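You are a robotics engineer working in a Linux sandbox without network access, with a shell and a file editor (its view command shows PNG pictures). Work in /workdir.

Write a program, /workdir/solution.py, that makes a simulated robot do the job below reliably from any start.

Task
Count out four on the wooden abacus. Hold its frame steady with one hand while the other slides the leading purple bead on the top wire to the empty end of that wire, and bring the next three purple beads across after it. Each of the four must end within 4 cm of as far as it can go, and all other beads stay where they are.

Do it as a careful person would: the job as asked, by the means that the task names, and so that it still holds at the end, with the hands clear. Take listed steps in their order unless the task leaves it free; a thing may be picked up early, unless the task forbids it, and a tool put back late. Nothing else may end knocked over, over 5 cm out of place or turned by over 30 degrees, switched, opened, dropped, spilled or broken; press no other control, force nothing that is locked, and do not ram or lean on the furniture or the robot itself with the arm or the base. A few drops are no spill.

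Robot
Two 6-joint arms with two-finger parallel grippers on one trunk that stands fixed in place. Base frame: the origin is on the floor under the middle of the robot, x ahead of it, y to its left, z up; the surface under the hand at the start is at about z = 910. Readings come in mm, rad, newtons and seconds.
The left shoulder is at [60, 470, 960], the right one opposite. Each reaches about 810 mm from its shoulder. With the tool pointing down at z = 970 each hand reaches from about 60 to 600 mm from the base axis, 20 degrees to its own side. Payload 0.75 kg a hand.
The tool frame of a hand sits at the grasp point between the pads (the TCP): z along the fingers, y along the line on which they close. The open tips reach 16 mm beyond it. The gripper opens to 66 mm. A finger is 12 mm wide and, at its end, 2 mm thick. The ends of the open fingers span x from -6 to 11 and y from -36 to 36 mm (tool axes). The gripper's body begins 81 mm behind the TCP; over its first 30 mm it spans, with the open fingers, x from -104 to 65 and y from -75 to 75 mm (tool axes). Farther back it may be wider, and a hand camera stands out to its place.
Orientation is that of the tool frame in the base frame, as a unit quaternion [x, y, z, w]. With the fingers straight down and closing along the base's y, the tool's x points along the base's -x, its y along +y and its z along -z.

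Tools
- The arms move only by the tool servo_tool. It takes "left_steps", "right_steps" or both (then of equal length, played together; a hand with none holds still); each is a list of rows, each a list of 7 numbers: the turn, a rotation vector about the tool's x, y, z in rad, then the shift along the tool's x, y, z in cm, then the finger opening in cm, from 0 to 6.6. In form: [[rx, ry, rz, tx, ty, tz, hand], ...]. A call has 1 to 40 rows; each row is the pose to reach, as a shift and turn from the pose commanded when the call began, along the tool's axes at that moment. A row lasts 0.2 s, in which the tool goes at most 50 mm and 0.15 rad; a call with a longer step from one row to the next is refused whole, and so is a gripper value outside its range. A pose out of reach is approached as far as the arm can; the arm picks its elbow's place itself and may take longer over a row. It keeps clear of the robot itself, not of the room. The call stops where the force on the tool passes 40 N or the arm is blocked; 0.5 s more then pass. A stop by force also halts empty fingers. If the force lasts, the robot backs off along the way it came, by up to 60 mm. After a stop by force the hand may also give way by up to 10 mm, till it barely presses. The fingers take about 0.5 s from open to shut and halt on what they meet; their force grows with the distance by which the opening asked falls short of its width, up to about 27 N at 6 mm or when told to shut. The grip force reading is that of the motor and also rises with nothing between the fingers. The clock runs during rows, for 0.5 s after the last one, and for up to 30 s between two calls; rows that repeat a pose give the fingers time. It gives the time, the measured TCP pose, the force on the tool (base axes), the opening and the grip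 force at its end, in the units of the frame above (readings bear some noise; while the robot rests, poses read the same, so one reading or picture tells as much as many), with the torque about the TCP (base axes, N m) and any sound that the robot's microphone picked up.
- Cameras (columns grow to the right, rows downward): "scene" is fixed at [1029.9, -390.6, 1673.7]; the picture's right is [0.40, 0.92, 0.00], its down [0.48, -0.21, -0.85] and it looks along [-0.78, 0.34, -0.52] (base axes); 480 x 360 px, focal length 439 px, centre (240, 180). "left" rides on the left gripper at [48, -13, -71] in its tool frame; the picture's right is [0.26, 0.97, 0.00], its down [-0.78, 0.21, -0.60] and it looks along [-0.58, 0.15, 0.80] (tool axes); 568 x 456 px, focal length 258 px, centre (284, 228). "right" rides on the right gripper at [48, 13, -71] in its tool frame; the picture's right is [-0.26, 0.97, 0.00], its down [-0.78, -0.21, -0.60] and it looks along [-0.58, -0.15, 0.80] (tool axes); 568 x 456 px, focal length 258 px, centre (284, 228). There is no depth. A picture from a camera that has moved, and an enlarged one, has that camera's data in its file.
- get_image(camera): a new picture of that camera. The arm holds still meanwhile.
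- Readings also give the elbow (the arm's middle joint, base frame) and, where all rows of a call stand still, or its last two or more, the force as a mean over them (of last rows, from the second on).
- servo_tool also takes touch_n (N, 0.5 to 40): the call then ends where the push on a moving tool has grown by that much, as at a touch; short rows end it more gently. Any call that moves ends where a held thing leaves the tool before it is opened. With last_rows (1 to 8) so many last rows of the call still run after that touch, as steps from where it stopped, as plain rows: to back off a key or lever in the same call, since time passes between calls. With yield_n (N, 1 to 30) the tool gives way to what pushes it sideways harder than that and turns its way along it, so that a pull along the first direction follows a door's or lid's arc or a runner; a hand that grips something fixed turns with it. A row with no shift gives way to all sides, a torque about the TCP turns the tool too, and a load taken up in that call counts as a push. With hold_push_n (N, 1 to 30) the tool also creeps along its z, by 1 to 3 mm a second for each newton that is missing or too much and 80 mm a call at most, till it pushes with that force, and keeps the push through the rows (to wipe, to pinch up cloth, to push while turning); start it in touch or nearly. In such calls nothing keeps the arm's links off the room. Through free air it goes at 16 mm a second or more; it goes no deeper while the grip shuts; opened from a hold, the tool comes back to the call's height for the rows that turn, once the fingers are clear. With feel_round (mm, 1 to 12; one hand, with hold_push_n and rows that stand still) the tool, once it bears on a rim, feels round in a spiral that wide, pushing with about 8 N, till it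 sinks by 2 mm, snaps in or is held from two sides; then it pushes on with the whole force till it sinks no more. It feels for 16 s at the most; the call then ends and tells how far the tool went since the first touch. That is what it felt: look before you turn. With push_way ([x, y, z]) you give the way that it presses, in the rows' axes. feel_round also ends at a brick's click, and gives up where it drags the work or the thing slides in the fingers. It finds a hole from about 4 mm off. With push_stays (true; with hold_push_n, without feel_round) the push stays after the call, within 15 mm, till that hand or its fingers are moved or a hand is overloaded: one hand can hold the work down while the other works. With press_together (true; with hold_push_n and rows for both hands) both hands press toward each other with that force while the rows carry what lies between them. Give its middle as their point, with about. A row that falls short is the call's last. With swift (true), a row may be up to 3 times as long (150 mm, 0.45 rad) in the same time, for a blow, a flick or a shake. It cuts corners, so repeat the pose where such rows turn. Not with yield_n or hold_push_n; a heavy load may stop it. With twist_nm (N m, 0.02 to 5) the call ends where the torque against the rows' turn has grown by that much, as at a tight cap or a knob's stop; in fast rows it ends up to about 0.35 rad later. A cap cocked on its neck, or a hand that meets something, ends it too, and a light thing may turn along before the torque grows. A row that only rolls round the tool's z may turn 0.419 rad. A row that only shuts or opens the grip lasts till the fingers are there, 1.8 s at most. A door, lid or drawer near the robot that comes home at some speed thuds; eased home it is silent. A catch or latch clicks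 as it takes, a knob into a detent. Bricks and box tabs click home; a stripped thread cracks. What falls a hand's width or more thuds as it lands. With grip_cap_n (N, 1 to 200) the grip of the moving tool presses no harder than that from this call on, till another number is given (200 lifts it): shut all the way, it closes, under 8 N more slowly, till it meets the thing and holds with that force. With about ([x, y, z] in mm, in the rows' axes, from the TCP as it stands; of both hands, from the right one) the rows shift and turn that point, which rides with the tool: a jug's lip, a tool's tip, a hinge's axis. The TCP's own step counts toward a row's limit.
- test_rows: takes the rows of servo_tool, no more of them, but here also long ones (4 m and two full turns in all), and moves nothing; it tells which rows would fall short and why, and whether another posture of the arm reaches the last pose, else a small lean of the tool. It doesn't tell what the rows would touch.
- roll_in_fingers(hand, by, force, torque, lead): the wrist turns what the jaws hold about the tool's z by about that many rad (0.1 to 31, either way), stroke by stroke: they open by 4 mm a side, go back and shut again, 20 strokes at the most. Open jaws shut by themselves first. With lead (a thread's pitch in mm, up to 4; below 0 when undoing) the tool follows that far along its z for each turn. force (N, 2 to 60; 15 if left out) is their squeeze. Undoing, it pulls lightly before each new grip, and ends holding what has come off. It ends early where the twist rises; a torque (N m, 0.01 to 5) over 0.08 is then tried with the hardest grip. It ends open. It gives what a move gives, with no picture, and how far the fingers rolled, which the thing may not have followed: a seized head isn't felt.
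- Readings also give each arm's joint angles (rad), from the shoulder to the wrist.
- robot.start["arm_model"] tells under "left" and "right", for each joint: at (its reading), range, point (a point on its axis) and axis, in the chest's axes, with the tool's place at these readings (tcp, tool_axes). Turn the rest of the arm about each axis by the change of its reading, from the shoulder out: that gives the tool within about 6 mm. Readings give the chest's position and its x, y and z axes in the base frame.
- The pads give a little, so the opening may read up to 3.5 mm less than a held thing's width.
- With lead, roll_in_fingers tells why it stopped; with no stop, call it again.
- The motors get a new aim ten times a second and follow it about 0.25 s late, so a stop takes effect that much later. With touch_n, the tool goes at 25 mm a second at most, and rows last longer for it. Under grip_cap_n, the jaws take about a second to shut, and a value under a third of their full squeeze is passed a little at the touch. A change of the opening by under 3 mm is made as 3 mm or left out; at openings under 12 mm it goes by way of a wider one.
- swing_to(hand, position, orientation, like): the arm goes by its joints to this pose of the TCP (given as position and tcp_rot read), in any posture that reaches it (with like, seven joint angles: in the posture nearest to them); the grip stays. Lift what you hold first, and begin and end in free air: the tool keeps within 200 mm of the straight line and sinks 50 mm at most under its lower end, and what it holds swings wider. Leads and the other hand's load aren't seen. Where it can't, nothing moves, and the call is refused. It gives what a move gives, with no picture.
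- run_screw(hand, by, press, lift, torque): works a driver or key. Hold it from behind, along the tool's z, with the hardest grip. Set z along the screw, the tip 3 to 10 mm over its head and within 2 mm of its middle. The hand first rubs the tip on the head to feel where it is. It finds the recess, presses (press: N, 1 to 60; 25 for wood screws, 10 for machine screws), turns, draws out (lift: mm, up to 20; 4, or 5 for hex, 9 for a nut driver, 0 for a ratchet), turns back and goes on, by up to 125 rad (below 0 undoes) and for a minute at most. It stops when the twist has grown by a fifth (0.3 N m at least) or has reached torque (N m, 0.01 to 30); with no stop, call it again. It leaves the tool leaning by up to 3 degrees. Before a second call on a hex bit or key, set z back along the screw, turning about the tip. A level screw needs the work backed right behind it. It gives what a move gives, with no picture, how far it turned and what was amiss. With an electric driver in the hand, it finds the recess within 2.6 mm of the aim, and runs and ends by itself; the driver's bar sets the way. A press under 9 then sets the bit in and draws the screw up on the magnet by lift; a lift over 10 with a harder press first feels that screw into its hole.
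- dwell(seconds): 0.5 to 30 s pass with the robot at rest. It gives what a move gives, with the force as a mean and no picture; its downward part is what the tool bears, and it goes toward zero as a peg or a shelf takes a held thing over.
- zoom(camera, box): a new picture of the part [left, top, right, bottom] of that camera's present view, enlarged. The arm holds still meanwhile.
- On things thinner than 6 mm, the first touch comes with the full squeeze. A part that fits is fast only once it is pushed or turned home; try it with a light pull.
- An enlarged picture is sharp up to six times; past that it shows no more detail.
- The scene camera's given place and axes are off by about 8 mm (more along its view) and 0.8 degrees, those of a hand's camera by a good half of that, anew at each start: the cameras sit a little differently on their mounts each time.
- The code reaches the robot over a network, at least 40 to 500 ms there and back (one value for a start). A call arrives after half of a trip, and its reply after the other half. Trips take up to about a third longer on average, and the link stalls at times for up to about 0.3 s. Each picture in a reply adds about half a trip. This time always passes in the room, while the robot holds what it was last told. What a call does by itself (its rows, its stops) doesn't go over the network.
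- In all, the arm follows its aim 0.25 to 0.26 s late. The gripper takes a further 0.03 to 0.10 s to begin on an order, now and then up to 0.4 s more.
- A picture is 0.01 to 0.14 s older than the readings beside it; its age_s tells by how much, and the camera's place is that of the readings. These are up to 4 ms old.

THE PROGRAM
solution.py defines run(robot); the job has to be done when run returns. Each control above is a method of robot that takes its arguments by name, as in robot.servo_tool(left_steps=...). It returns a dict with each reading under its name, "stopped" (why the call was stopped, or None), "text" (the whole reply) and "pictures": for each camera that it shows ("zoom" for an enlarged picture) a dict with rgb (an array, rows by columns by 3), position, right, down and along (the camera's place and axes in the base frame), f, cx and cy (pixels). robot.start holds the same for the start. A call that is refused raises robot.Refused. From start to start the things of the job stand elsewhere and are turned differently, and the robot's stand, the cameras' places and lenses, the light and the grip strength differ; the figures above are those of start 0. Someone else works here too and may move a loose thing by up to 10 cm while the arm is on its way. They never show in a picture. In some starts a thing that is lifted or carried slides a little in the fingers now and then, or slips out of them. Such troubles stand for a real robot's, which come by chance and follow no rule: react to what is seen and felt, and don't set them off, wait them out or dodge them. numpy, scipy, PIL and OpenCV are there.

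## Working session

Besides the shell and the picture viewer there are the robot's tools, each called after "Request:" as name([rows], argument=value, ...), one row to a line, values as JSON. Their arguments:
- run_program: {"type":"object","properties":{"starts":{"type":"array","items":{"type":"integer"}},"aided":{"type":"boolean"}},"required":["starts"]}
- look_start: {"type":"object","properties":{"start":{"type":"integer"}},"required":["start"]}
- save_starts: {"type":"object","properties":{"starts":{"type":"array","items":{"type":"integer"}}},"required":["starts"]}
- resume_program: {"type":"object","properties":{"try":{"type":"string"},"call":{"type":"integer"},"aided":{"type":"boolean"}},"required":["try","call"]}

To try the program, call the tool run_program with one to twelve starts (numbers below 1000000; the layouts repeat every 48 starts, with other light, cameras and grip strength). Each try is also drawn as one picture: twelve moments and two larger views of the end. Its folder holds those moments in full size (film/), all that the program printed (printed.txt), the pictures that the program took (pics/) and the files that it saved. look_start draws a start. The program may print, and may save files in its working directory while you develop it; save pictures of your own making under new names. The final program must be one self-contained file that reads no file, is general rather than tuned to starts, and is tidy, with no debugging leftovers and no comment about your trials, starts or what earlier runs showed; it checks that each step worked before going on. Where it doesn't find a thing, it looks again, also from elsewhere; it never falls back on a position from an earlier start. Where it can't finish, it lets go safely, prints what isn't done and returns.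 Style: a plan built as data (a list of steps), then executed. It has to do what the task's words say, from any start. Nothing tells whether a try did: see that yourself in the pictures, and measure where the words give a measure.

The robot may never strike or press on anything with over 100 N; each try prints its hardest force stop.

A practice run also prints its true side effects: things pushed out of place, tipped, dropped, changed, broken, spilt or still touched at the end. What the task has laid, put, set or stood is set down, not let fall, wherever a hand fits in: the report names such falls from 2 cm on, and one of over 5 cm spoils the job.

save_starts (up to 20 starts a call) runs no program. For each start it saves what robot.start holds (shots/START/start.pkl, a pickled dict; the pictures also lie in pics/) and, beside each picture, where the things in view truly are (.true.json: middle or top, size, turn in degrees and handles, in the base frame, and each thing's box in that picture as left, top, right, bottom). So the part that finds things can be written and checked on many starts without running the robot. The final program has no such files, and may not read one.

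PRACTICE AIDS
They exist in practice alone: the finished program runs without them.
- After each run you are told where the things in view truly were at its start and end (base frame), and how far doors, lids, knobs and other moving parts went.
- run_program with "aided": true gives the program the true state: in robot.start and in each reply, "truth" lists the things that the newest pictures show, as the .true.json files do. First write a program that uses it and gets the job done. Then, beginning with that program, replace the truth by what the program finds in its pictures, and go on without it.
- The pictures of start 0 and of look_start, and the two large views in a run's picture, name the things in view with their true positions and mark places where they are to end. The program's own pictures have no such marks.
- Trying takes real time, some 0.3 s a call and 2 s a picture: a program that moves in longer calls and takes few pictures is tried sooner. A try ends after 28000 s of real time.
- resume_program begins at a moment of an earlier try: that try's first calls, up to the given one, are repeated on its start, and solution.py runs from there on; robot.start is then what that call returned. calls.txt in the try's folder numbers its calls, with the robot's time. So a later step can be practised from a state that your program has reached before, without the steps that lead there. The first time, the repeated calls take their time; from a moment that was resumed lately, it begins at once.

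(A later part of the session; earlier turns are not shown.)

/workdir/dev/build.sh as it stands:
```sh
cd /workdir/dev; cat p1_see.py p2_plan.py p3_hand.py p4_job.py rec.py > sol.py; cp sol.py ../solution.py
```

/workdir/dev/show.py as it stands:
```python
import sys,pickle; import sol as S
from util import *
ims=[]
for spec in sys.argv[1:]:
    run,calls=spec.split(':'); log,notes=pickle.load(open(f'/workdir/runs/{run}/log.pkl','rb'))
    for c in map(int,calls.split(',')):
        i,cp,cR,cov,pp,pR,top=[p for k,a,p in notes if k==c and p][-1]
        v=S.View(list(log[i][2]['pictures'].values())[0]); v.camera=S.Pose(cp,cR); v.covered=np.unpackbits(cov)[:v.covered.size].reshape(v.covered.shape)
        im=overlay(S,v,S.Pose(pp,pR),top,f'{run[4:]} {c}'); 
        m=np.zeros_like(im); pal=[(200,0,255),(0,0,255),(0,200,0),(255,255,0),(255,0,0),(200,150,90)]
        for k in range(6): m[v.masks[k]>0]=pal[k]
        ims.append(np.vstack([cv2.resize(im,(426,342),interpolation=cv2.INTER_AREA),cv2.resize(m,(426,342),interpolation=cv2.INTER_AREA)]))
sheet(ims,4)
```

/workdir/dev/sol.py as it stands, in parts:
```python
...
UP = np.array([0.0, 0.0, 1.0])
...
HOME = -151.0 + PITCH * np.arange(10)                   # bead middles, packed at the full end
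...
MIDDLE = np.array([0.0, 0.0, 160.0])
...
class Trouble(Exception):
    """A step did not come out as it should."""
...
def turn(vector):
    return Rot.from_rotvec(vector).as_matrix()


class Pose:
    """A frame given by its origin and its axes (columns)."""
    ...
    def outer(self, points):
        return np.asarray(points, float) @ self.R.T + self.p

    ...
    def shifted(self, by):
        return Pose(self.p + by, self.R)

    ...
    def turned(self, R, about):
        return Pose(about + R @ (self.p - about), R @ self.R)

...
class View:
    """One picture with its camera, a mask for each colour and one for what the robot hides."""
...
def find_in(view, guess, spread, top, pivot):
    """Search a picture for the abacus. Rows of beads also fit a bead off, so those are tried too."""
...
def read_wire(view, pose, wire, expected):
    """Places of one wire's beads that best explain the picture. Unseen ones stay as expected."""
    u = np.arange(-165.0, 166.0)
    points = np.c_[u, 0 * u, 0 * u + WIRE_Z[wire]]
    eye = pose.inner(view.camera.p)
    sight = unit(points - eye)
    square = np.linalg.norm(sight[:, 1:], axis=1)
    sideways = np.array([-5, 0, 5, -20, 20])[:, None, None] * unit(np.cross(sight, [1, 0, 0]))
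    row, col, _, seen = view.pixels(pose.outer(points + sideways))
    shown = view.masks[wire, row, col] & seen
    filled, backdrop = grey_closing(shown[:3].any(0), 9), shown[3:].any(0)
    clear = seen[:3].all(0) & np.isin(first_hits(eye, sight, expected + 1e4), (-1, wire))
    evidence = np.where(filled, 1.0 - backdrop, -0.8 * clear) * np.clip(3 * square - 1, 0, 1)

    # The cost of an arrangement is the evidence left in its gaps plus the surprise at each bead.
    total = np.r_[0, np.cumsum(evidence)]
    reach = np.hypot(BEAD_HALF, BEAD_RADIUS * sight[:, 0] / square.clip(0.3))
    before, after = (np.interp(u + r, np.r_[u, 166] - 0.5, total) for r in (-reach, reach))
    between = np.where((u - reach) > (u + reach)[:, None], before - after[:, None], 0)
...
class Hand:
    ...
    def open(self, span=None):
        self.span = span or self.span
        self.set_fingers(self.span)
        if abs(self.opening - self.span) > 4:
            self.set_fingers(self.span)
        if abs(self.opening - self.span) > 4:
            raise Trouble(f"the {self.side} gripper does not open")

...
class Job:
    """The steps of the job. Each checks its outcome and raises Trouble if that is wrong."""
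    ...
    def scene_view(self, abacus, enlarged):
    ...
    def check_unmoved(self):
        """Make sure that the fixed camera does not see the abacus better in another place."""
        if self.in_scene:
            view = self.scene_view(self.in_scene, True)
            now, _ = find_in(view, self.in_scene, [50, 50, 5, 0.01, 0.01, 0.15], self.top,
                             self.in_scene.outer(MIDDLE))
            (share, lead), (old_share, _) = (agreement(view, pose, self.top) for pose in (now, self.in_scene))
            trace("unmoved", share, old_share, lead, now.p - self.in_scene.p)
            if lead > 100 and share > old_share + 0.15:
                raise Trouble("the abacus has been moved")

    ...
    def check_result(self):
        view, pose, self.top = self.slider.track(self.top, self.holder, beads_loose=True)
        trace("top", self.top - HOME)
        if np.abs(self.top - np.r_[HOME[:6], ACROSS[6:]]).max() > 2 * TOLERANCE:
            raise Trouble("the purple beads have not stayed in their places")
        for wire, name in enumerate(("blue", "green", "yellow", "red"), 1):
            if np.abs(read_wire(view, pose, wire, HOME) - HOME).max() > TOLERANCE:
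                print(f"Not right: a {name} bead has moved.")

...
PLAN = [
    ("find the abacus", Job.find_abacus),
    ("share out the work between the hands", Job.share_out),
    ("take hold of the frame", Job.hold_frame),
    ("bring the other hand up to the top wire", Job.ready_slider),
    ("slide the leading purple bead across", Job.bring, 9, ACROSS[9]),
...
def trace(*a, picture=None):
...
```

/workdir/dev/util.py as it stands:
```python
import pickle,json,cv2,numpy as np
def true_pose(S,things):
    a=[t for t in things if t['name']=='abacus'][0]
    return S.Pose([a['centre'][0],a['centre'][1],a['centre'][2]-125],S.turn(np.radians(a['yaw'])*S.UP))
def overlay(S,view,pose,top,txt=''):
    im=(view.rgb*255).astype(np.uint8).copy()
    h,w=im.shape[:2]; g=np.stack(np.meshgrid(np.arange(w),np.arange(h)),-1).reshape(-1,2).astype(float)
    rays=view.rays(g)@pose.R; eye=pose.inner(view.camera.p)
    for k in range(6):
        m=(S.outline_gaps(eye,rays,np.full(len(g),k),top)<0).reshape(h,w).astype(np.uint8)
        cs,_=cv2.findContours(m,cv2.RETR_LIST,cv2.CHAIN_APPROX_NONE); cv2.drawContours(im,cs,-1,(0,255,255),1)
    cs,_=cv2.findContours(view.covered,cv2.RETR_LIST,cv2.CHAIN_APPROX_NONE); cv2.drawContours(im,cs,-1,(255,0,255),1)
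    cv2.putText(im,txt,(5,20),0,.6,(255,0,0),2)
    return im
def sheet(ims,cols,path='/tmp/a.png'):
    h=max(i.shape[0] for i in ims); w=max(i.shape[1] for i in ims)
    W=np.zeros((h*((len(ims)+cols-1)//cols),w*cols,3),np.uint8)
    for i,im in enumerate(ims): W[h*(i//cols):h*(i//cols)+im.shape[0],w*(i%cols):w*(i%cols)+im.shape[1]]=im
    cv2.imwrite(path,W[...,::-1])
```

Request:
run_program(starts=[49,50,51,52,53,54,55,56], aided=true)

```text
start 49: the program ran to its end; ended at 227 s after 88 calls; force stops 0; side effects: none; picture: runs/011_start49/film.png
truly, at the start (base frame, mm): abacus middle [436.0, -72.0, 1035.0], turned 106.0 degrees; purple bead ten middle [427.0, -40.0, 1139.0], slid to 0.0 (shut 0.0, open 116.0); purple bead nine middle [432.0, -59.0, 1139.0], slid to 0.0 (shut 0.0, open 116.0); purple bead eight middle [438.0, -79.0, 1139.0], slid to 0.0 (shut 0.0, open 116.0); purple bead seven middle [444.0, -99.0, 1139.0], slid to 0.0 (shut 0.0, open 116.0); purple bead one middle [477.0, -217.0, 1139.0], slid to 0.0 (shut 0.0, open 116.0); blue bead one middle [477.0, -217.0, 1094.0], slid to 0.0 (shut 0.0, open 116.0); purple bead two middle [472.0, -198.0, 1139.0], slid to 0.0 (shut 0.0, open 116.0); green bead one middle [477.0, -217.0, 1049.0], slid to 0.0 (shut 0.0, open 116.0); blue bead two middle [472.0, -198.0, 1094.0], slid to 0.0 (shut 0.0, open 116.0); purple bead three middle [466.0, -178.0, 1139.0], slid to 0.0 (shut 0.0, open 116.0); green bead two middle [472.0, -198.0, 1049.0], slid to 0.0 (shut 0.0, open 116.0); blue bead three middle [466.0, -178.0, 1094.0], slid to 0.0 (shut 0.0, open 116.0); yellow bead one middle [477.0, -217.0, 1004.0], slid to 0.0 (shut 0.0, open 116.0); purple bead four middle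 [460.0, -158.0, 1139.0], slid to 0.0 (shut 0.0, open 116.0); green bead three middle [466.0, -178.0, 1049.0], slid to 0.0 (shut 0.0, open 116.0)
truly, at the end (base frame, mm): abacus middle [437.0, -72.0, 1035.0], turned 106.0 degrees; purple bead ten middle [398.0, 68.0, 1139.0], slid to 111.6 (shut 0.0, open 116.0); purple bead nine middle [403.0, 49.0, 1139.0], slid to 112.1 (shut 0.0, open 116.0); purple bead eight middle [409.0, 29.0, 1139.0], slid to 112.5 (shut 0.0, open 116.0); purple bead seven middle [415.0, 9.0, 1139.0], slid to 111.4 (shut 0.0, open 116.0); blue bead ten middle [428.0, -39.0, 1094.0], slid to 0.0 (shut 0.0, open 116.0); blue bead nine middle [434.0, -59.0, 1094.0], slid to 0.0 (shut 0.0, open 116.0); blue bead eight middle [439.0, -79.0, 1094.0], slid to 0.0 (shut 0.0, open 116.0); purple bead six middle [450.0, -118.0, 1139.0], slid to 0.0 (shut 0.0, open 116.0); green bead ten middle [428.0, -39.0, 1049.0], slid to 0.0 (shut 0.0, open 116.0); blue bead seven middle [445.0, -99.0, 1094.0], slid to 0.0 (shut 0.0, open 116.0); green bead nine middle [434.0, -59.0, 1049.0], slid to 0.0 (shut 0.0, open 116.0); purple bead five middle [456.0, -138.0, 1139.0], slid to 0.0 (shut 0.0, open 116.0); blue bead six middle [450.0, -118.0, 1094.0], slid to 0.0 (shut 0.0, open 116.0); green bead eight middle [439.0, -79.0, 1049.0], slid to 0.0 (shut 0.0, open 116.0); green bead seven middle [445.0, -99.0, 1049.0], slid to 0.0 (shut 0.0, open 116.0)
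truly, parts that move: purple bead ten slides from 0 (shut) to 116 (open) mm: 0 at the start, 0 to 111.6 on the way, 111.6 at the end; purple bead nine slides from 0 (shut) to 116 (open) mm: 0 at the start, 0 to 112.1 on the way, 112.1 at the end; purple bead eight slides from 0 (shut) to 116 (open) mm: 0 at the start, 0 to 112.5 on the way, 112.5 at the end; purple bead seven slides from 0 (shut) to 116 (open) mm: 0 at the start, 0 to 111.4 on the way, 111.4 at the end; purple bead one slides from 0 (shut) to 116 (open) mm: 0 at the start, 0 to 0 on the way, 0 at the end; blue bead one slides from 0 (shut) to 116 (open) mm: 0 at the start, 0 to 0 on the way, 0 at the end; purple bead two slides from 0 (shut) to 116 (open) mm: 0 at the start, 0 to 0 on the way, 0 at the end; green bead one slides from 0 (shut) to 116 (open) mm: 0 at the start, 0 to 0 on the way, 0 at the end
Done: four purple beads are at the empty end.

start 50: the program ran to its end; ended at 209 s after 79 calls; force stops 0; side effects: none; picture: runs/011_start50/film.png
truly, at the start (base frame, mm): abacus middle [451.0, -37.0, 1035.0], turned 100.0 degrees; purple bead ten middle [445.0, -4.0, 1139.0], slid to 0.0 (shut 0.0, open 116.0); purple bead nine middle [449.0, -24.0, 1139.0], slid to 0.0 (shut 0.0, open 116.0); purple bead eight middle [452.0, -44.0, 1139.0], slid to 0.0 (shut 0.0, open 116.0); purple bead seven middle [456.0, -65.0, 1139.0], slid to 0.0 (shut 0.0, open 116.0); purple bead one middle [476.0, -186.0, 1139.0], slid to 0.0 (shut 0.0, open 116.0); blue bead one middle [476.0, -186.0, 1094.0], slid to 0.0 (shut 0.0, open 116.0); purple bead two middle [473.0, -166.0, 1139.0], slid to 0.0 (shut 0.0, open 116.0); green bead one middle [476.0, -186.0, 1049.0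], slid to 0.0 (shut 0.0, open 116.0); blue bead two middle [473.0, -166.0, 1094.0], slid to 0.0 (shut 0.0, open 116.0); green bead two middle [473.0, -166.0, 1049.0], slid to 0.0 (shut 0.0, open 116.0); purple bead three middle [470.0, -145.0, 1139.0], slid to 0.0 (shut 0.0, open 116.0); yellow bead one middle [476.0, -186.0, 1004.0], slid to 0.0 (shut 0.0, open 116.0); blue bead three middle [470.0, -145.0, 1094.0], slid to 0.0 (shut 0.0, open 116.0); green bead three middle [470.0, -145.0, 1049.0], slid to 0.0 (shut 0.0, open 116.0); yellow bead two middle [473.0, -166.0, 1004.0], slid to 0.0 (shut 0.0, open 116.0)
truly, at the end (base frame, mm): abacus middle [451.0, -37.0, 1035.0], turned 99.0 degrees; purple bead ten middle [427.0, 104.0, 1139.0], slid to 109.9 (shut 0.0, open 116.0); purple bead nine middle [431.0, 83.0, 1139.0], slid to 108.5 (shut 0.0, open 116.0); purple bead eight middle [434.0, 63.0, 1139.0], slid to 109.0 (shut 0.0, open 116.0); purple bead seven middle [437.0, 43.0, 1139.0], slid to 109.4 (shut 0.0, open 116.0); purple bead one middle [476.0, -186.0, 1139.0], slid to 0.0 (shut 0.0, open 116.0); blue bead one middle [476.0, -186.0, 1094.0], slid to 0.0 (shut 0.0, open 116.0); purple bead two middle [472.0, -166.0, 1139.0], slid to 0.0 (shut 0.0, open 116.0); blue bead two middle [472.0, -166.0, 1094.0], slid to 0.0 (shut 0.0, open 116.0); green bead one middle [476.0, -186.0, 1049.0], slid to 0.0 (shut 0.0, open 116.0); purple bead three middle [469.0, -146.0, 1139.0], slid to 0.0 (shut 0.0, open 116.0); blue bead three middle [469.0, -146.0, 1094.0], slid to 0.0 (shut 0.0, open 116.0); green bead two middle [472.0, -166.0, 1049.0], slid to 0.0 (shut 0.0, open 116.0); purple bead four middle [465.0, -125.0, 1139.0], slid to 0.0 (shut 0.0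, open 116.0); blue bead ten middle [445.0, -4.0, 1094.0], slid to 0.0 (shut 0.0, open 116.0); yellow bead one middle [476.0, -186.0, 1004.0], slid to 0.0 (shut 0.0, open 116.0)
truly, parts that move: purple bead ten slides from 0 (shut) to 116 (open) mm: 0 at the start, 0 to 110 on the way, 109.9 at the end; purple bead nine slides from 0 (shut) to 116 (open) mm: 0 at the start, 0 to 108.5 on the way, 108.5 at the end; purple bead eight slides from 0 (shut) to 116 (open) mm: 0 at the start, 0 to 109 on the way, 109 at the end; purple bead seven slides from 0 (shut) to 116 (open) mm: 0 at the start, 0 to 109.4 on the way, 109.4 at the end; purple bead one slides from 0 (shut) to 116 (open) mm: 0 at the start, 0 to 0 on the way, 0 at the end; blue bead one slides from 0 (shut) to 116 (open) mm: 0 at the start, 0 to 0 on the way, 0 at the end; purple bead two slides from 0 (shut) to 116 (open) mm: 0 at the start, 0 to 0 on the way, 0 at the end; green bead one slides from 0 (shut) to 116 (open) mm: 0 at the start, 0 to 0 on the way, 0 at the end
Done: four purple beads are at the empty end.

start 51: the program ran to its end; ended at 194 s after 75 calls; force stops 0; side effects: none; picture: runs/011_start51/film.png
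truly, at the start (base frame, mm): abacus middle [440.0, 71.0, 1035.0], turned -90.0 degrees; purple bead ten middle [440.0, 38.0, 1139.0], slid to 0.0 (shut 0.0, open 116.0); purple bead nine middle [440.0, 58.0, 1139.0], slid to 0.0 (shut 0.0, open 116.0); purple bead eight middle [440.0, 79.0, 1139.0], slid to 0.0 (shut 0.0, open 116.0); purple bead seven middle [440.0, 99.0, 1139.0], slid to 0.0 (shut 0.0, open 116.0); purple bead one middle [440.0, 222.0, 1139.0], slid to 0.0 (shut 0.0, open 116.0); blue bead one middle [440.0, 222.0, 1094.0], slid to 0.0 (shut 0.0, open 116.0); purple bead two middle [440.0, 202.0, 1139.0], slid to 0.0 (shut 0.0, open 116.0); green bead one middle [440.0, 222.0, 1049.0], slid to 0.0 (shut 0.0, open 116.0); blue bead two middle [440.0, 202.0, 1094.0], slid to 0.0 (shut 0.0, open 116.0); purple bead three middle [440.0, 181.0, 1139.0], slid to 0.0 (shut 0.0, open 116.0); green bead two middle [440.0, 202.0, 1049.0], slid to 0.0 (shut 0.0, open 116.0); yellow bead one middle [440.0, 222.0, 1004.0], slid to 0.0 (shut 0.0, open 116.0); blue bead three middle [440.0, 181.0, 1094.0], slid to 0.0 (shut 0.0, open 116.0); green bead three middle [440.0, 181.0, 1049.0], slid to 0.0 (shut 0.0, open 116.0); yellow bead two middle [440.0, 202.0, 1004.0], slid to 0.0 (shut 0.0, open 116.0)
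truly, at the end (base frame, mm): abacus middle [439.0, 71.0, 1035.0], turned -90.0 degrees; purple bead ten middle [439.0, -74.0, 1139.0], slid to 110.8 (shut 0.0, open 116.0); purple bead nine middle [439.0, -54.0, 1139.0], slid to 111.2 (shut 0.0, open 116.0); purple bead eight middle [439.0, -33.0, 1139.0], slid to 111.3 (shut 0.0, open 116.0); purple bead seven middle [439.0, -13.0, 1139.0], slid to 111.3 (shut 0.0, open 116.0); purple bead one middle [439.0, 222.0, 1139.0], slid to 0.0 (shut 0.0, open 116.0); blue bead one middle [439.0, 222.0, 1094.0], slid to 0.0 (shut 0.0, open 116.0); purple bead two middle [439.0, 201.0, 1139.0], slid to 0.0 (shut 0.0, open 116.0); blue bead two middle [439.0, 201.0, 1094.0], slid to 0.0 (shut 0.0, open 116.0); green bead one middle [439.0, 222.0, 1049.0], slid to 0.0 (shut 0.0, open 116.0); purple bead three middle [439.0, 181.0, 1139.0], slid to 0.0 (shut 0.0, open 116.0); blue bead three middle [439.0, 181.0, 1094.0], slid to 0.0 (shut 0.0, open 116.0); green bead two middle [439.0, 201.0, 1049.0], slid to 0.0 (shut 0.0, open 116.0); blue bead ten middle [439.0, 37.0, 1094.0], slid to 0.0 (shut 0.0, open 116.0); purple bead four middle [439.0, 160.0, 1139.0], slid to 0.0 (shut 0.0, open 116.0); yellow bead one middle [439.0, 222.0, 1004.0], slid to 0.0 (shut 0.0, open 116.0)
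truly, parts that move: purple bead ten slides from 0 (shut) to 116 (open) mm: 0 at the start, 0 to 110.8 on the way, 110.8 at the end; purple bead nine slides from 0 (shut) to 116 (open) mm: 0 at the start, 0 to 111.2 on the way, 111.2 at the end; purple bead eight slides from 0 (shut) to 116 (open) mm: 0 at the start, 0 to 111.3 on the way, 111.3 at the end; purple bead seven slides from 0 (shut) to 116 (open) mm: 0 at the start, 0 to 111.3 on the way, 111.3 at the end; purple bead one slides from 0 (shut) to 116 (open) mm: 0 at the start, 0 to 0 on the way, 0 at the end; blue bead one slides from 0 (shut) to 116 (open) mm: 0 at the start, 0 to 0 on the way, 0 at the end; purple bead two slides from 0 (shut) to 116 (open) mm: 0 at the start, 0 to 0 on the way, 0 at the end; green bead one slides from 0 (shut) to 116 (open) mm: 0 at the start, 0 to 0 on the way, 0 at the end
Done: four purple beads are at the empty end.

start 52: the program ran to its end; ended at 236 s after 82 calls; force stops 0; side effects: none; picture: runs/011_start52/film.png
truly, at the start (base frame, mm): abacus middle [450.0, 125.0, 1035.0], turned -106.0 degrees; purple bead ten middle [441.0, 93.0, 1139.0], slid to 0.0 (shut 0.0, open 116.0); purple bead nine middle [446.0, 112.0, 1139.0], slid to 0.0 (shut 0.0, open 116.0); purple bead eight middle [452.0, 132.0, 1139.0], slid to 0.0 (shut 0.0, open 116.0); purple bead seven middle [458.0, 152.0, 1139.0], slid to 0.0 (shut 0.0, open 116.0); purple bead one middle [491.0, 270.0, 1139.0], slid to 0.0 (shut 0.0, open 116.0); blue bead one middle [491.0, 270.0, 1094.0], slid to 0.0 (shut 0.0, open 116.0); purple bead two middle [485.0, 251.0, 1139.0], slid to 0.0 (shut 0.0, open 116.0); blue bead two middle [485.0, 251.0, 1094.0],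 slid to 0.0 (shut 0.0, open 116.0); green bead one middle [491.0, 270.0, 1049.0], slid to 0.0 (shut 0.0, open 116.0); purple bead three middle [480.0, 231.0, 1139.0], slid to 0.0 (shut 0.0, open 116.0); blue bead three middle [480.0, 231.0, 1094.0], slid to 0.0 (shut 0.0, open 116.0); green bead two middle [485.0, 251.0, 1049.0], slid to 0.0 (shut 0.0, open 116.0); purple bead four middle [474.0, 211.0, 1139.0], slid to 0.0 (shut 0.0, open 116.0); yellow bead one middle [491.0, 270.0, 1004.0], slid to 0.0 (shut 0.0, open 116.0); green bead three middle [480.0, 231.0, 1049.0], slid to 0.0 (shut 0.0, open 116.0)
truly, at the end (base frame, mm): abacus middle [450.0, 125.0, 1035.0], turned -106.0 degrees; purple bead ten middle [411.0, -16.0, 1139.0], slid to 112.1 (shut 0.0, open 116.0); purple bead nine middle [417.0, 4.0, 1139.0], slid to 112.6 (shut 0.0, open 116.0); purple bead eight middle [422.0, 23.0, 1139.0], slid to 112.4 (shut 0.0, open 116.0); purple bead seven middle [428.0, 43.0, 1139.0], slid to 112.4 (shut 0.0, open 116.0); blue bead ten middle [441.0, 92.0, 1094.0], slid to 0.0 (shut 0.0, open 116.0); blue bead nine middle [447.0, 112.0, 1094.0], slid to 0.0 (shut 0.0, open 116.0); blue bead eight middle [452.0, 132.0, 1094.0], slid to 0.0 (shut 0.0, open 116.0); green bead ten middle [441.0, 92.0, 1049.0], slid to 0.0 (shut 0.0, open 116.0); purple bead six middle [464.0, 171.0, 1139.0], slid to 0.0 (shut 0.0, open 116.0); blue bead seven middle [458.0, 152.0, 1094.0], slid to 0.0 (shut 0.0, open 116.0); green bead nine middle [447.0, 112.0, 1049.0], slid to 0.0 (shut 0.0, open 116.0); green bead eight middle [452.0, 132.0, 1049.0], slid to 0.0 (shut 0.0, open 116.0); purple bead five middle [469.0, 191.0, 1139.0], slid to 0.0 (shut 0.0, open 116.0); blue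 bead six middle [464.0, 171.0, 1094.0], slid to 0.0 (shut 0.0, open 116.0); green bead seven middle [458.0, 152.0, 1049.0], slid to 0.0 (shut 0.0, open 116.0)
truly, parts that move: purple bead ten slides from 0 (shut) to 116 (open) mm: 0 at the start, 0 to 112.1 on the way, 112.1 at the end; purple bead nine slides from 0 (shut) to 116 (open) mm: 0 at the start, 0 to 112.6 on the way, 112.6 at the end; purple bead eight slides from 0 (shut) to 116 (open) mm: 0 at the start, 0 to 112.6 on the way, 112.4 at the end; purple bead seven slides from 0 (shut) to 116 (open) mm: 0 at the start, 0 to 112.4 on the way, 112.4 at the end; purple bead one slides from 0 (shut) to 116 (open) mm: 0 at the start, 0 to 0 on the way, 0 at the end; blue bead one slides from 0 (shut) to 116 (open) mm: 0 at the start, 0 to 0 on the way, 0 at the end; purple bead two slides from 0 (shut) to 116 (open) mm: 0 at the start, 0 to 0 on the way, 0 at the end; blue bead two slides from 0 (shut) to 116 (open) mm: 0 at the start, 0 to 0 on the way, 0 at the end
Done: four purple beads are at the empty end.

start 53: the program ran to its end; ended at 242 s after 91 calls; force stops 0; side effects: none; picture: runs/011_start53/film.png
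truly, at the start (base frame, mm): abacus middle [443.0, 67.0, 1035.0], turned -70.0 degrees; purple bead ten middle [455.0, 36.0, 1139.0], slid to 0.0 (shut 0.0, open 116.0); purple bead nine middle [448.0, 55.0, 1139.0], slid to 0.0 (shut 0.0, open 116.0); purple bead eight middle [440.0, 74.0, 1139.0], slid to 0.0 (shut 0.0, open 116.0); purple bead seven middle [433.0, 93.0, 1139.0], slid to 0.0 (shut 0.0, open 116.0); purple bead one middle [390.0, 208.0, 1139.0], slid to 0.0 (shut 0.0, open 116.0); blue bead one middle [390.0, 208.0, 1094.0], slid to 0.0 (shut 0.0, open 116.0); green bead one middle [390.0, 208.0, 1049.0], slid to 0.0 (shut 0.0, open 116.0); purple bead two middle [397.0, 189.0, 1139.0], slid to 0.0 (shut 0.0, open 116.0); blue bead two middle [397.0, 189.0, 1094.0], slid to 0.0 (shut 0.0, open 116.0); green bead two middle [397.0, 189.0, 1049.0], slid to 0.0 (shut 0.0, open 116.0); yellow bead one middle [390.0, 208.0, 1004.0], slid to 0.0 (shut 0.0, open 116.0); purple bead three middle [404.0, 170.0, 1139.0], slid to 0.0 (shut 0.0, open 116.0); blue bead three middle [404.0, 170.0, 1094.0], slid to 0.0 (shut 0.0, open 116.0); yellow bead two middle [397.0, 189.0, 1004.0], slid to 0.0 (shut 0.0, open 116.0); green bead three middle [404.0, 170.0, 1049.0], slid to 0.0 (shut 0.0, open 116.0)
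truly, at the end (base frame, mm): abacus middle [443.0, 67.0, 1035.0], turned -69.0 degrees; purple bead ten middle [495.0, -71.0, 1139.0], slid to 113.2 (shut 0.0, open 116.0); purple bead nine middle [488.0, -52.0, 1139.0], slid to 113.7 (shut 0.0, open 116.0); purple bead eight middle [480.0, -30.0, 1139.0], slid to 111.1 (shut 0.0, open 116.0); purple bead seven middle [472.0, -12.0, 1139.0], slid to 111.6 (shut 0.0, open 116.0); purple bead one middle [389.0, 208.0, 1139.0], slid to 0.0 (shut 0.0, open 116.0); blue bead one middle [389.0, 208.0, 1094.0], slid to 0.0 (shut 0.0, open 116.0); purple bead two middle [397.0, 189.0, 1139.0], slid to 0.0 (shut 0.0, open 116.0); blue bead ten middle [455.0, 35.0, 1094.0], slid to 0.0 (shut 0.0, open 116.0); blue bead two middle [397.0, 189.0, 1094.0], slid to 0.0 (shut 0.0, open 116.0); green bead one middle [389.0, 208.0, 1049.0], slid to 0.0 (shut 0.0, open 116.0); purple bead three middle [404.0, 170.0, 1139.0], slid to 0.0 (shut 0.0, open 116.0); blue bead nine middle [447.0, 55.0, 1094.0], slid to 0.0 (shut 0.0, open 116.0); green bead ten middle [455.0, 35.0, 1049.0], slid to 0.0 (shut 0.0, open 116.0); blue bead three middle [404.0, 170.0, 1094.0], slid to 0.0 (shut 0.0, open 116.0); green bead two middle [397.0, 189.0, 1049.0], slid to 0.0 (shut 0.0, open 116.0)
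truly, parts that move: purple bead ten slides from 0 (shut) to 116 (open) mm: 0 at the start, 0 to 113.2 on the way, 113.2 at the end; purple bead nine slides from 0 (shut) to 116 (open) mm: 0 at the start, 0 to 113.7 on the way, 113.7 at the end; purple bead eight slides from 0 (shut) to 116 (open) mm: 0 at the start, 0 to 111.1 on the way, 111.1 at the end; purple bead seven slides from 0 (shut) to 116 (open) mm: 0 at the start, 0 to 111.6 on the way, 111.6 at the end; purple bead one slides from 0 (shut) to 116 (open) mm: 0 at the start, 0 to 0 on the way, 0 at the end; blue bead one slides from 0 (shut) to 116 (open) mm: 0 at the start, 0 to 0 on the way, 0 at the end; green bead one slides from 0 (shut) to 116 (open) mm: 0 at the start, 0 to 0 on the way, 0 at the end; purple bead two slides from 0 (shut) to 116 (open) mm: 0 at the start, 0 to 0 on the way, 0 at the end
Not right: a blue bead has moved.
Done: four purple beads are at the empty end.

start 54: the program ran to its end; ended at 201 s after 77 calls; force stops 0; side effects: none; picture: runs/011_start54/film.png
truly, at the start (base frame, mm): abacus middle [460.0, -21.0, 1035.0], turned -56.0 degrees; purple bead ten middle [479.0, -49.0, 1139.0], slid to 0.0 (shut 0.0, open 116.0); purple bead nine middle [467.0, -32.0, 1139.0], slid to 0.0 (shut 0.0, open 116.0); purple bead eight middle [456.0, -15.0, 1139.0], slid to 0.0 (shut 0.0, open 116.0); purple bead seven middle [444.0, 2.0, 1139.0], slid to 0.0 (shut 0.0, open 116.0); purple bead one middle [376.0, 104.0, 1139.0], slid to 0.0 (shut 0.0, open 116.0); blue bead one middle [376.0, 104.0, 1094.0], slid to 0.0 (shut 0.0, open 116.0); green bead one middle [376.0, 104.0, 1049.0], slid to 0.0 (shut 0.0, open 116.0); purple bead two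 middle [387.0, 87.0, 1139.0], slid to 0.0 (shut 0.0, open 116.0); blue bead two middle [387.0, 87.0, 1094.0], slid to 0.0 (shut 0.0, open 116.0); yellow bead one middle [376.0, 104.0, 1004.0], slid to 0.0 (shut 0.0, open 116.0); green bead two middle [387.0, 87.0, 1049.0], slid to 0.0 (shut 0.0, open 116.0); purple bead three middle [398.0, 70.0, 1139.0], slid to 0.0 (shut 0.0, open 116.0); blue bead three middle [398.0, 70.0, 1094.0], slid to 0.0 (shut 0.0, open 116.0); yellow bead two middle [387.0, 87.0, 1004.0], slid to 0.0 (shut 0.0, open 116.0); red bead one middle [376.0, 104.0, 959.0], slid to 0.0 (shut 0.0, open 116.0)
truly, at the end (base frame, mm): abacus middle [463.0, -19.0, 1035.0], turned -55.0 degrees; purple bead ten middle [546.0, -138.0, 1139.0], slid to 112.2 (shut 0.0, open 116.0); purple bead nine middle [535.0, -122.0, 1139.0], slid to 112.7 (shut 0.0, open 116.0); purple bead eight middle [523.0, -105.0, 1139.0], slid to 113.2 (shut 0.0, open 116.0); purple bead seven middle [510.0, -87.0, 1139.0], slid to 111.0 (shut 0.0, open 116.0); purple bead one middle [377.0, 105.0, 1139.0], slid to 0.0 (shut 0.0, open 116.0); purple bead two middle [388.0, 88.0, 1139.0], slid to 0.0 (shut 0.0, open 116.0); blue bead one middle [377.0, 105.0, 1094.0], slid to 0.0 (shut 0.0, open 116.0); purple bead three middle [400.0, 72.0, 1139.0], slid to 0.0 (shut 0.0, open 116.0); blue bead two middle [388.0, 88.0, 1094.0], slid to 0.0 (shut 0.0, open 116.0); purple bead four middle [412.0, 55.0, 1139.0], slid to 0.0 (shut 0.0, open 116.0); blue bead ten middle [482.0, -46.0, 1094.0], slid to 0.0 (shut 0.0, open 116.0); blue bead three middle [400.0, 72.0, 1094.0], slid to 0.0 (shut 0.0, open 116.0); green bead one middle [377.0, 105.0, 1049.0], slid to 0.0 (shut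 0.0, open 116.0); blue bead nine middle [470.0, -29.0, 1094.0], slid to 0.0 (shut 0.0, open 116.0); green bead two middle [388.0, 88.0, 1049.0], slid to 0.0 (shut 0.0, open 116.0)
truly, parts that move: purple bead ten slides from 0 (shut) to 116 (open) mm: 0 at the start, 0 to 112.2 on the way, 112.2 at the end; purple bead nine slides from 0 (shut) to 116 (open) mm: 0 at the start, 0 to 112.7 on the way, 112.7 at the end; purple bead eight slides from 0 (shut) to 116 (open) mm: 0 at the start, 0 to 113.2 on the way, 113.2 at the end; purple bead seven slides from 0 (shut) to 116 (open) mm: 0 at the start, 0 to 111 on the way, 111 at the end; purple bead one slides from 0 (shut) to 116 (open) mm: 0 at the start, 0 to 0 on the way, 0 at the end; blue bead one slides from 0 (shut) to 116 (open) mm: 0 at the start, 0 to 0 on the way, 0 at the end; green bead one slides from 0 (shut) to 116 (open) mm: 0 at the start, 0 to 0 on the way, 0 at the end; purple bead two slides from 0 (shut) to 116 (open) mm: 0 at the start, 0 to 0 on the way, 0 at the end
Done: four purple beads are at the empty end.

start 55: the program ran to its end; ended at 198 s after 76 calls; force stops 0; side effects: none; picture: runs/011_start55/film.png
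truly, at the start (base frame, mm): abacus middle [498.0, 74.0, 1035.0], turned -95.0 degrees; purple bead ten middle [495.0, 41.0, 1139.0], slid to 0.0 (shut 0.0, open 116.0); purple bead nine middle [497.0, 61.0, 1139.0], slid to 0.0 (shut 0.0, open 116.0); purple bead eight middle [499.0, 81.0, 1139.0], slid to 0.0 (shut 0.0, open 116.0); purple bead seven middle [500.0, 102.0, 1139.0], slid to 0.0 (shut 0.0, open 116.0); purple bead one middle [510.0, 225.0, 1139.0], slid to 0.0 (shut 0.0, open 116.0); blue bead one middle [510.0, 225.0, 1094.0], slid to 0.0 (shut 0.0, open 116.0); purple bead two middle [508.0, 204.0, 1139.0], slid to 0.0 (shut 0.0, open 116.0); green bead one middle [510.0, 225.0, 1049.0], slid to 0.0 (shut 0.0, open 116.0); blue bead two middle [508.0, 204.0, 1094.0], slid to 0.0 (shut 0.0, open 116.0); purple bead three middle [507.0, 184.0, 1139.0], slid to 0.0 (shut 0.0, open 116.0); green bead two middle [508.0, 204.0, 1049.0], slid to 0.0 (shut 0.0, open 116.0); yellow bead one middle [510.0, 225.0, 1004.0], slid to 0.0 (shut 0.0, open 116.0); blue bead three middle [507.0, 184.0, 1094.0], slid to 0.0 (shut 0.0, open 116.0); purple bead four middle [505.0, 163.0, 1139.0], slid to 0.0 (shut 0.0, open 116.0); green bead three middle [507.0, 184.0, 1049.0], slid to 0.0 (shut 0.0, open 116.0)
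truly, at the end (base frame, mm): abacus middle [499.0, 74.0, 1035.0], turned -95.0 degrees; purple bead ten middle [486.0, -74.0, 1139.0], slid to 115.0 (shut 0.0, open 116.0); purple bead nine middle [488.0, -54.0, 1139.0], slid to 114.9 (shut 0.0, open 116.0); purple bead eight middle [490.0, -33.0, 1139.0], slid to 114.3 (shut 0.0, open 116.0); purple bead seven middle [491.0, -12.0, 1139.0], slid to 114.5 (shut 0.0, open 116.0); purple bead six middle [503.0, 122.0, 1139.0], slid to 0.0 (shut 0.0, open 116.0); purple bead five middle [504.0, 143.0, 1139.0], slid to 0.0 (shut 0.0, open 116.0); purple bead four middle [506.0, 163.0, 1139.0], slid to 0.0 (shut 0.0, open 116.0); purple bead three middle [508.0, 184.0, 1139.0], slid to 0.0 (shut 0.0, open 116.0); blue bead six middle [503.0, 122.0, 1094.0], slid to 0.0 (shut 0.0, open 116.0); blue bead five middle [504.0, 143.0, 1094.0], slid to 0.0 (shut 0.0, open 116.0); blue bead seven middle [501.0, 102.0, 1094.0], slid to 0.0 (shut 0.0, open 116.0); blue bead four middle [506.0, 163.0, 1094.0], slid to 0.0 (shut 0.0, open 116.0); blue bead eight middle [499.0, 81.0, 1094.0], slid to 0.0 (shut 0.0, open 116.0); purple bead two middle [509.0, 204.0, 1139.0], slid to 0.0 (shut 0.0, open 116.0); blue bead three middle [508.0, 184.0, 1094.0], slid to 0.0 (shut 0.0, open 116.0)
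truly, parts that move: purple bead ten slides from 0 (shut) to 116 (open) mm: 0 at the start, 0 to 115.1 on the way, 115 at the end; purple bead nine slides from 0 (shut) to 116 (open) mm: 0 at the start, 0 to 115.5 on the way, 114.9 at the end; purple bead eight slides from 0 (shut) to 116 (open) mm: 0 at the start, 0 to 114.4 on the way, 114.3 at the end; purple bead seven slides from 0 (shut) to 116 (open) mm: 0 at the start, 0 to 114.5 on the way, 114.5 at the end; purple bead one slides from 0 (shut) to 116 (open) mm: 0 at the start, 0 to 0 on the way, 0 at the end; blue bead one slides from 0 (shut) to 116 (open) mm: 0 at the start, 0 to 0 on the way, 0 at the end; purple bead two slides from 0 (shut) to 116 (open) mm: 0 at the start, 0 to 0 on the way, 0 at the end; green bead one slides from 0 (shut) to 116 (open) mm: 0 at the start, 0 to 0 on the way, 0 at the end
Done: four purple beads are at the empty end.

start 56: the program ran to its end; ended at 220 s after 78 calls; force stops 0; side effects: none; picture: runs/011_start56/film.png
truly, at the start (base frame, mm): abacus middle [437.0, -85.0, 1035.0], turned 88.0 degrees; purple bead ten middle [438.0, -52.0, 1139.0], slid to 0.0 (shut 0.0, open 116.0); purple bead nine middle [438.0, -72.0, 1139.0], slid to 0.0 (shut 0.0, open 116.0); purple bead eight middle [437.0, -92.0, 1139.0], slid to 0.0 (shut 0.0, open 116.0); purple bead seven middle [436.0, -113.0, 1139.0], slid to 0.0 (shut 0.0, open 116.0); purple bead one middle [431.0, -236.0, 1139.0], slid to 0.0 (shut 0.0, open 116.0); blue bead one middle [431.0, -236.0, 1094.0], slid to 0.0 (shut 0.0, open 116.0); purple bead two middle [432.0, -215.0, 1139.0], slid to 0.0 (shut 0.0, open 116.0); green bead one middle [431.0, -236.0, 1049.0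], slid to 0.0 (shut 0.0, open 116.0); blue bead two middle [432.0, -215.0, 1094.0], slid to 0.0 (shut 0.0, open 116.0); purple bead three middle [433.0, -195.0, 1139.0], slid to 0.0 (shut 0.0, open 116.0); green bead two middle [432.0, -215.0, 1049.0], slid to 0.0 (shut 0.0, open 116.0); yellow bead one middle [431.0, -236.0, 1004.0], slid to 0.0 (shut 0.0, open 116.0); blue bead three middle [433.0, -195.0, 1094.0], slid to 0.0 (shut 0.0, open 116.0); green bead three middle [433.0, -195.0, 1049.0], slid to 0.0 (shut 0.0, open 116.0); purple bead four middle [433.0, -174.0, 1139.0], slid to 0.0 (shut 0.0, open 116.0)
truly, at the end (base frame, mm): abacus middle [438.0, -85.0, 1035.0], turned 88.0 degrees; purple bead ten middle [444.0, 62.0, 1139.0], slid to 113.8 (shut 0.0, open 116.0); purple bead nine middle [443.0, 42.0, 1139.0], slid to 114.3 (shut 0.0, open 116.0); purple bead eight middle [442.0, 22.0, 1139.0], slid to 114.8 (shut 0.0, open 116.0); purple bead seven middle [441.0, 2.0, 1139.0], slid to 115.3 (shut 0.0, open 116.0); purple bead one middle [431.0, -236.0, 1139.0], slid to 0.0 (shut 0.0, open 116.0); blue bead one middle [431.0, -236.0, 1094.0], slid to 0.0 (shut 0.0, open 116.0); purple bead two middle [432.0, -216.0, 1139.0], slid to 0.0 (shut 0.0, open 116.0); blue bead two middle [432.0, -216.0, 1094.0], slid to 0.0 (shut 0.0, open 116.0); green bead one middle [431.0, -236.0, 1049.0], slid to 0.0 (shut 0.0, open 116.0); purple bead three middle [433.0, -195.0, 1139.0], slid to 0.0 (shut 0.0, open 116.0); blue bead three middle [433.0, -195.0, 1094.0], slid to 0.0 (shut 0.0, open 116.0); green bead two middle [432.0, -216.0, 1049.0], slid to 0.0 (shut 0.0, open 116.0); purple bead four middle [434.0, -175.0, 1139.0], slid to 0.0 (shut 0.0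, open 116.0); blue bead ten middle [439.0, -52.0, 1094.0], slid to 0.0 (shut 0.0, open 116.0); yellow bead one middle [431.0, -236.0, 1004.0], slid to 0.0 (shut 0.0, open 116.0)
truly, parts that move: purple bead ten slides from 0 (shut) to 116 (open) mm: 0 at the start, 0 to 113.8 on the way, 113.8 at the end; purple bead nine slides from 0 (shut) to 116 (open) mm: 0 at the start, 0 to 114.3 on the way, 114.3 at the end; purple bead eight slides from 0 (shut) to 116 (open) mm: 0 at the start, 0 to 114.8 on the way, 114.8 at the end; purple bead seven slides from 0 (shut) to 116 (open) mm: 0 at the start, 0 to 115.3 on the way, 115.3 at the end; purple bead one slides from 0 (shut) to 116 (open) mm: 0 at the start, 0 to 0 on the way, 0 at the end; blue bead one slides from 0 (shut) to 116 (open) mm: 0 at the start, 0 to 0 on the way, 0 at the end; purple bead two slides from 0 (shut) to 116 (open) mm: 0 at the start, 0 to 0 on the way, 0 at the end; green bead one slides from 0 (shut) to 116 (open) mm: 0 at the start, 0 to 0 on the way, 0 at the end
Done: four purple beads are at the empty end.
```

```bash
cd /workdir/dev; python summ.py 011 | cut -c1-250; grep -h unmoved ../runs/011_*/trace.txt | awk '{printf "%s/%s ", $3,$4}'; echo; c=$(grep "look " ../runs/011_start53/trace.txt | tail -1 | cut -d' ' -f1); python show.py 011_start53:$c; python - <<'EOF'
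import sol as S
from util import *
log,notes=pickle.load(open('../runs/011_start53/log.pkl','rb'))
i,cp,cR,cov,pp,pR,top=[p for k,a,p in notes if p][-1]
v=S.View(list(log[i][2]['pictures'].values())[0]); v.camera=S.Pose(cp,cR); v.covered=np.unpackbits(cov)[:v.covered.size].reshape(v.covered.shape)
print(S.read_wire(v,S.Pose(pp,pR),1,S.HOME)-S.HOME,[(t['name'],t['now']) for t in log[i][2]['truth'] if 'blue' in t['name']])
EOF
```

```text
011_start49    m1.10 l [165.3 159.8] [ 0.  -0.3] -1 [55. 25.] 1 | sc 0.83 sh 0.86 jump1 [30.5 23.6] jump 6.8 go 52 max 8.5 room 138 op [19.8 24.7] ab [1. 0. 0. 0. 0.] oth 0 Done: four purple beads are at the empty end.
011_start50    m1.08 r [-165.3  204.8] [ 0.  -0.3] +1 [ 85. -30.] 1 | sc 0.91 sh 0.85 jump1 [11.4 16.9] jump 5.7 go 43 max 4.8 room 117 op [19.9 25.1] ab [0. 0. 0. 1. 0.] oth 0 Done: four purple beads are at the empty end.
011_start51    m1.21 l [-165.3  204.8] [ 0.  -0.3] +1 [ 85. -25.] -1 | sc 0.85 sh 0.91 jump1 [10.6 18.6] jump 5.8 go 39 max 4.3 room 99 op [19.8 25.1] ab [1. 1. 0. 0. 0.] oth 0 Done: four purple beads are at the empty end.
011_start52    m1.17 r [165.1 160.6] [ 0.  -0.2] -1 [55. 10.] -1 | sc 0.88 sh 0.87 jump1 [17.9 21.7] jump 5.9 go 46 max 9.2 room 113 op [19.9 24.9] ab [0. 0. 0. 0. 0.] oth 0 Done: four purple beads are at the empty end.
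011_start53    m1.27 l [-165.3  204.8] [ 0.  -0.3] +1 [85.  0.] -1 | sc 0.89 sh 0.86 jump1 [8.9 7.4] jump 4.9 go 55 max 8.2 room 86 op [19.9 25.2] ab [0. 0. 0. 1. 0.] oth 0 Not right: a blue bead has moved.
Done: four purple beads are at the empty end.
011_start54    m1.46 l [-166.2  203.3] [ 0.  -0.6] -1 [55.  0.] -1 | sc 0.90 sh 0.88 jump1 [18.3 18.1] jump 2.6 go 41 max 8.6 room 118 op [19.8 25.1] ab [3. 2. 0. 1. 0.] oth 0 Done: four purple beads are at the empty end.
011_start55    m0.96 r [165.7 114. ] [ 0.  -0.5] -1 [85. 15.] 1 | sc 0.89 sh 0.85 jump1 [ 5.1 16.1] jump 4.8 go 40 max 8.4 room 116 op [20.  24.8] ab [1. 0. 0. 0. 0.] oth 0 Done: four purple beads are at the empty end.
011_start56    m1.21 r [-165.3  204.8] [ 0.  -0.3] +1 [ 85. -25.] 1 | sc 0.83 sh 0.81 jump1 [30.7 24.6] jump 9.5 go 42 max 5.6 room 102 op [19.9 25.2] ab [2. 1. 0. 0. 0.] oth 0 Done: four purple beads are at the empty end.
0.91/0.90 0.90/0.90 0.90/0.90 0.95/0.95 0.95/0.95 0.95/0.95 0.93/0.94 0.94/0.94 0.93/0.94 0.93/0.93 0.93/0.93 0.93/0.93 0.93/0.93 0.92/0.93 0.93/0.93 0.94/0.94 0.94/0.94 0.94/0.95 0.93/0.93 0.93/0.93 0.93/0.93 0.89/0.88 0.88/0.88 0.88/0.88 
[  0.    0.    0.    0.    0.    0.    0.    0.    0.  112.5] [('blue bead one', 0.0), ('blue bead ten', 0.0), ('blue bead two', 0.0), ('blue bead nine', 0.0), ('blue bead three', 0.0)]
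```

View /tmp/a.png

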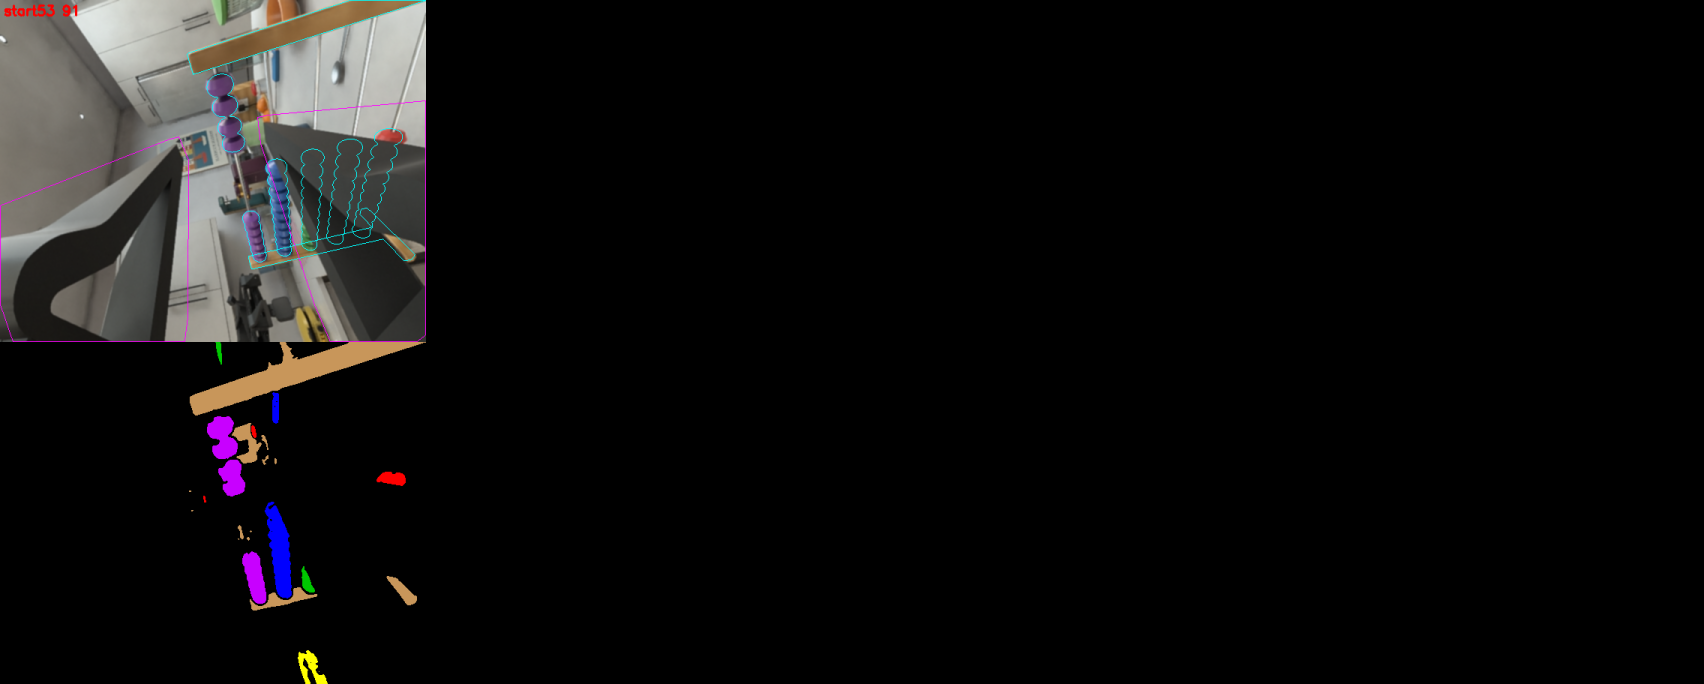

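```bash
cd /workdir/dev; python - <<'EOF'
s=open('p1_see.py').read()
s=s.replace("grey_closing(shown[:3].any(0), 9)","grey_closing(shown[:3].sum(0) >= 2, 11)")
open('p1_see.py','w').write(s)
s=open('p4_job.py').read()
s=s.replace('''        for wire, name in enumerate(("blue"''','''        if self.in_scene:
            view = self.scene_view(self.in_scene, True)
            pose, _ = find_in(view, self.in_scene, [5, 5, 5, 0.01, 0.01, 0.02], self.top,
                              self.in_scene.outer(MIDDLE))
        for wire, name in enumerate(("blue"''')
open('p4_job.py','w').write(s)
EOF
cat > faults.py <<'EOF'


def _inject(robot):
    c = [t for t in robot.start["truth"] if t["name"] == "abacus"][0]["centre"]
    fault = {(436, -72): "moved", (451, -37): "blind", (440, 71): "short", (450, 125): "stray", (443, 67): "midway", (460, -21): "late"}.get((int(c[0]), int(c[1])))
    print("FAULT", fault)
    once = [True]
    def first():
        return once.pop() if once else False
    find, slide, unmoved = Job.find_abacus, Job.slide, Job.check_unmoved
    if fault == "moved":
        def f(job):
            find(job)
            if first():
                move = lambda p: p.turned(turn(0.15 * UP), p.p).shifted(np.array([-45.0, -80, 0]))
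                job.in_scene = move(job.in_scene)
                for h in job.hands.values(): h.abacus = move(h.abacus)
        PLAN[0] = (PLAN[0][0], f)
    if fault == "late":
        n = [0]
        def g(job):
            n[0] += 1
            if n[0] == 3: job.in_scene = job.in_scene.shifted(22 * job.in_scene.R[:, 0])
            unmoved(job)
        Job.check_unmoved = g
    if fault == "blind":
        Job.find_by_scene = lambda job: None
    if fault == "short":
        def g(job, index, goal):
            if index in (9, 7) and job.top[index] == HOME[index]:
                slide(job, index, goal - (75 if index == 9 else 40)); job.top[index] = goal
            else: slide(job, index, goal)
        Job.slide = g
    if fault == "stray":
        def g(job, index, goal):
            if index == 6 and first():
                slide(job, 5, HOME[5] + 60); job.top[5] = HOME[5]; job.top[6] = goal
            else: slide(job, index, goal)
        Job.slide = g
    if fault == "midway":
        def g(job, index, goal):
            if index == 7 and first():
                job.slider.withdraw = lambda d: (job.slider.__dict__.pop("withdraw"), (_ for _ in ()).throw(Trouble("injected")))
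                slide(job, index, goal - 60)
            slide(job, index, goal)
        Job.slide = g
_run2 = run
def run(robot):
    _inject(robot); _run2(robot)
EOF
sh build.sh; cat > t12.py <<'EOF'
import sol as S,glob,sys
from util import *
np.set_printoptions(precision=0,suppress=True,linewidth=200)
n=0;E=[]
for d in sorted(sum((glob.glob(f'../runs/{a}_start*/trace.txt') for a in sys.argv[1:]),[])):
    log,notes=pickle.load(open(d.replace('trace.txt','log.pkl'),'rb')); side=[a for _,a,_ in notes if a[0]=='plan'][-1][2]; now=np.zeros(10); names=['seven','eight','nine','ten']
    for k,a,p in notes:
        if not p or a[0]=='look' and a[1]==side or a[0]=='scene' and k<2: continue
        i,cp,cR,cov,pp,pR,top=p; pic=list(log[i][2]['pictures'].values())[0]
        v=S.View(pic); v.camera=S.Pose(cp,cR); v.covered=np.unpackbits(cov)[:v.covered.size].reshape(v.covered.shape); P=S.Pose(pp,pR)
        for t in log[i][2]['truth']:
            if t['name'].startswith('purple') and t['name'].split()[-1] in names: now[6+names.index(t['name'].split()[-1])]=t['now']
        e=S.read_wire(v,P,0,S.HOME+now)-S.HOME-now; n+=1
        low=[w for w in range(1,5) if np.abs(S.read_wire(v,P,w,S.HOME)-S.HOME).max()>10]
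        if np.abs(e).max()>0.1 or low: print(d[8:-10],i,a[0],e,low)
print(n)
EOF
python t12.py 010 011; cat sol.py faults.py > ../solution.py
```

```text
010_start17 37 look [0. 0. 0. 0. 0. 0. 0. 0. 0. 0.] [4]
010_start17 71 look [ 0.  0.  0.  0.  0.  0.  0.  0.  0. -0.] [4]
010_start43 22 look [0. 0. 0. 0. 0. 0. 0. 0. 0. 0.] [4]
010_start43 35 look [0. 0. 0. 0. 0. 0. 0. 0. 0. 0.] [4]
010_start45 2 scene [0. 0. 0. 0. 0. 0. 0. 0. 0. 0.] [4]
011_start50 49 look [ 0.  0.  0.  0.  0.  0.  0.  0.  0. -8.] []
011_start56 57 look [ 0.  0.  0.  0.  0.  0.  0.  0. -8. -8.] []
222
```

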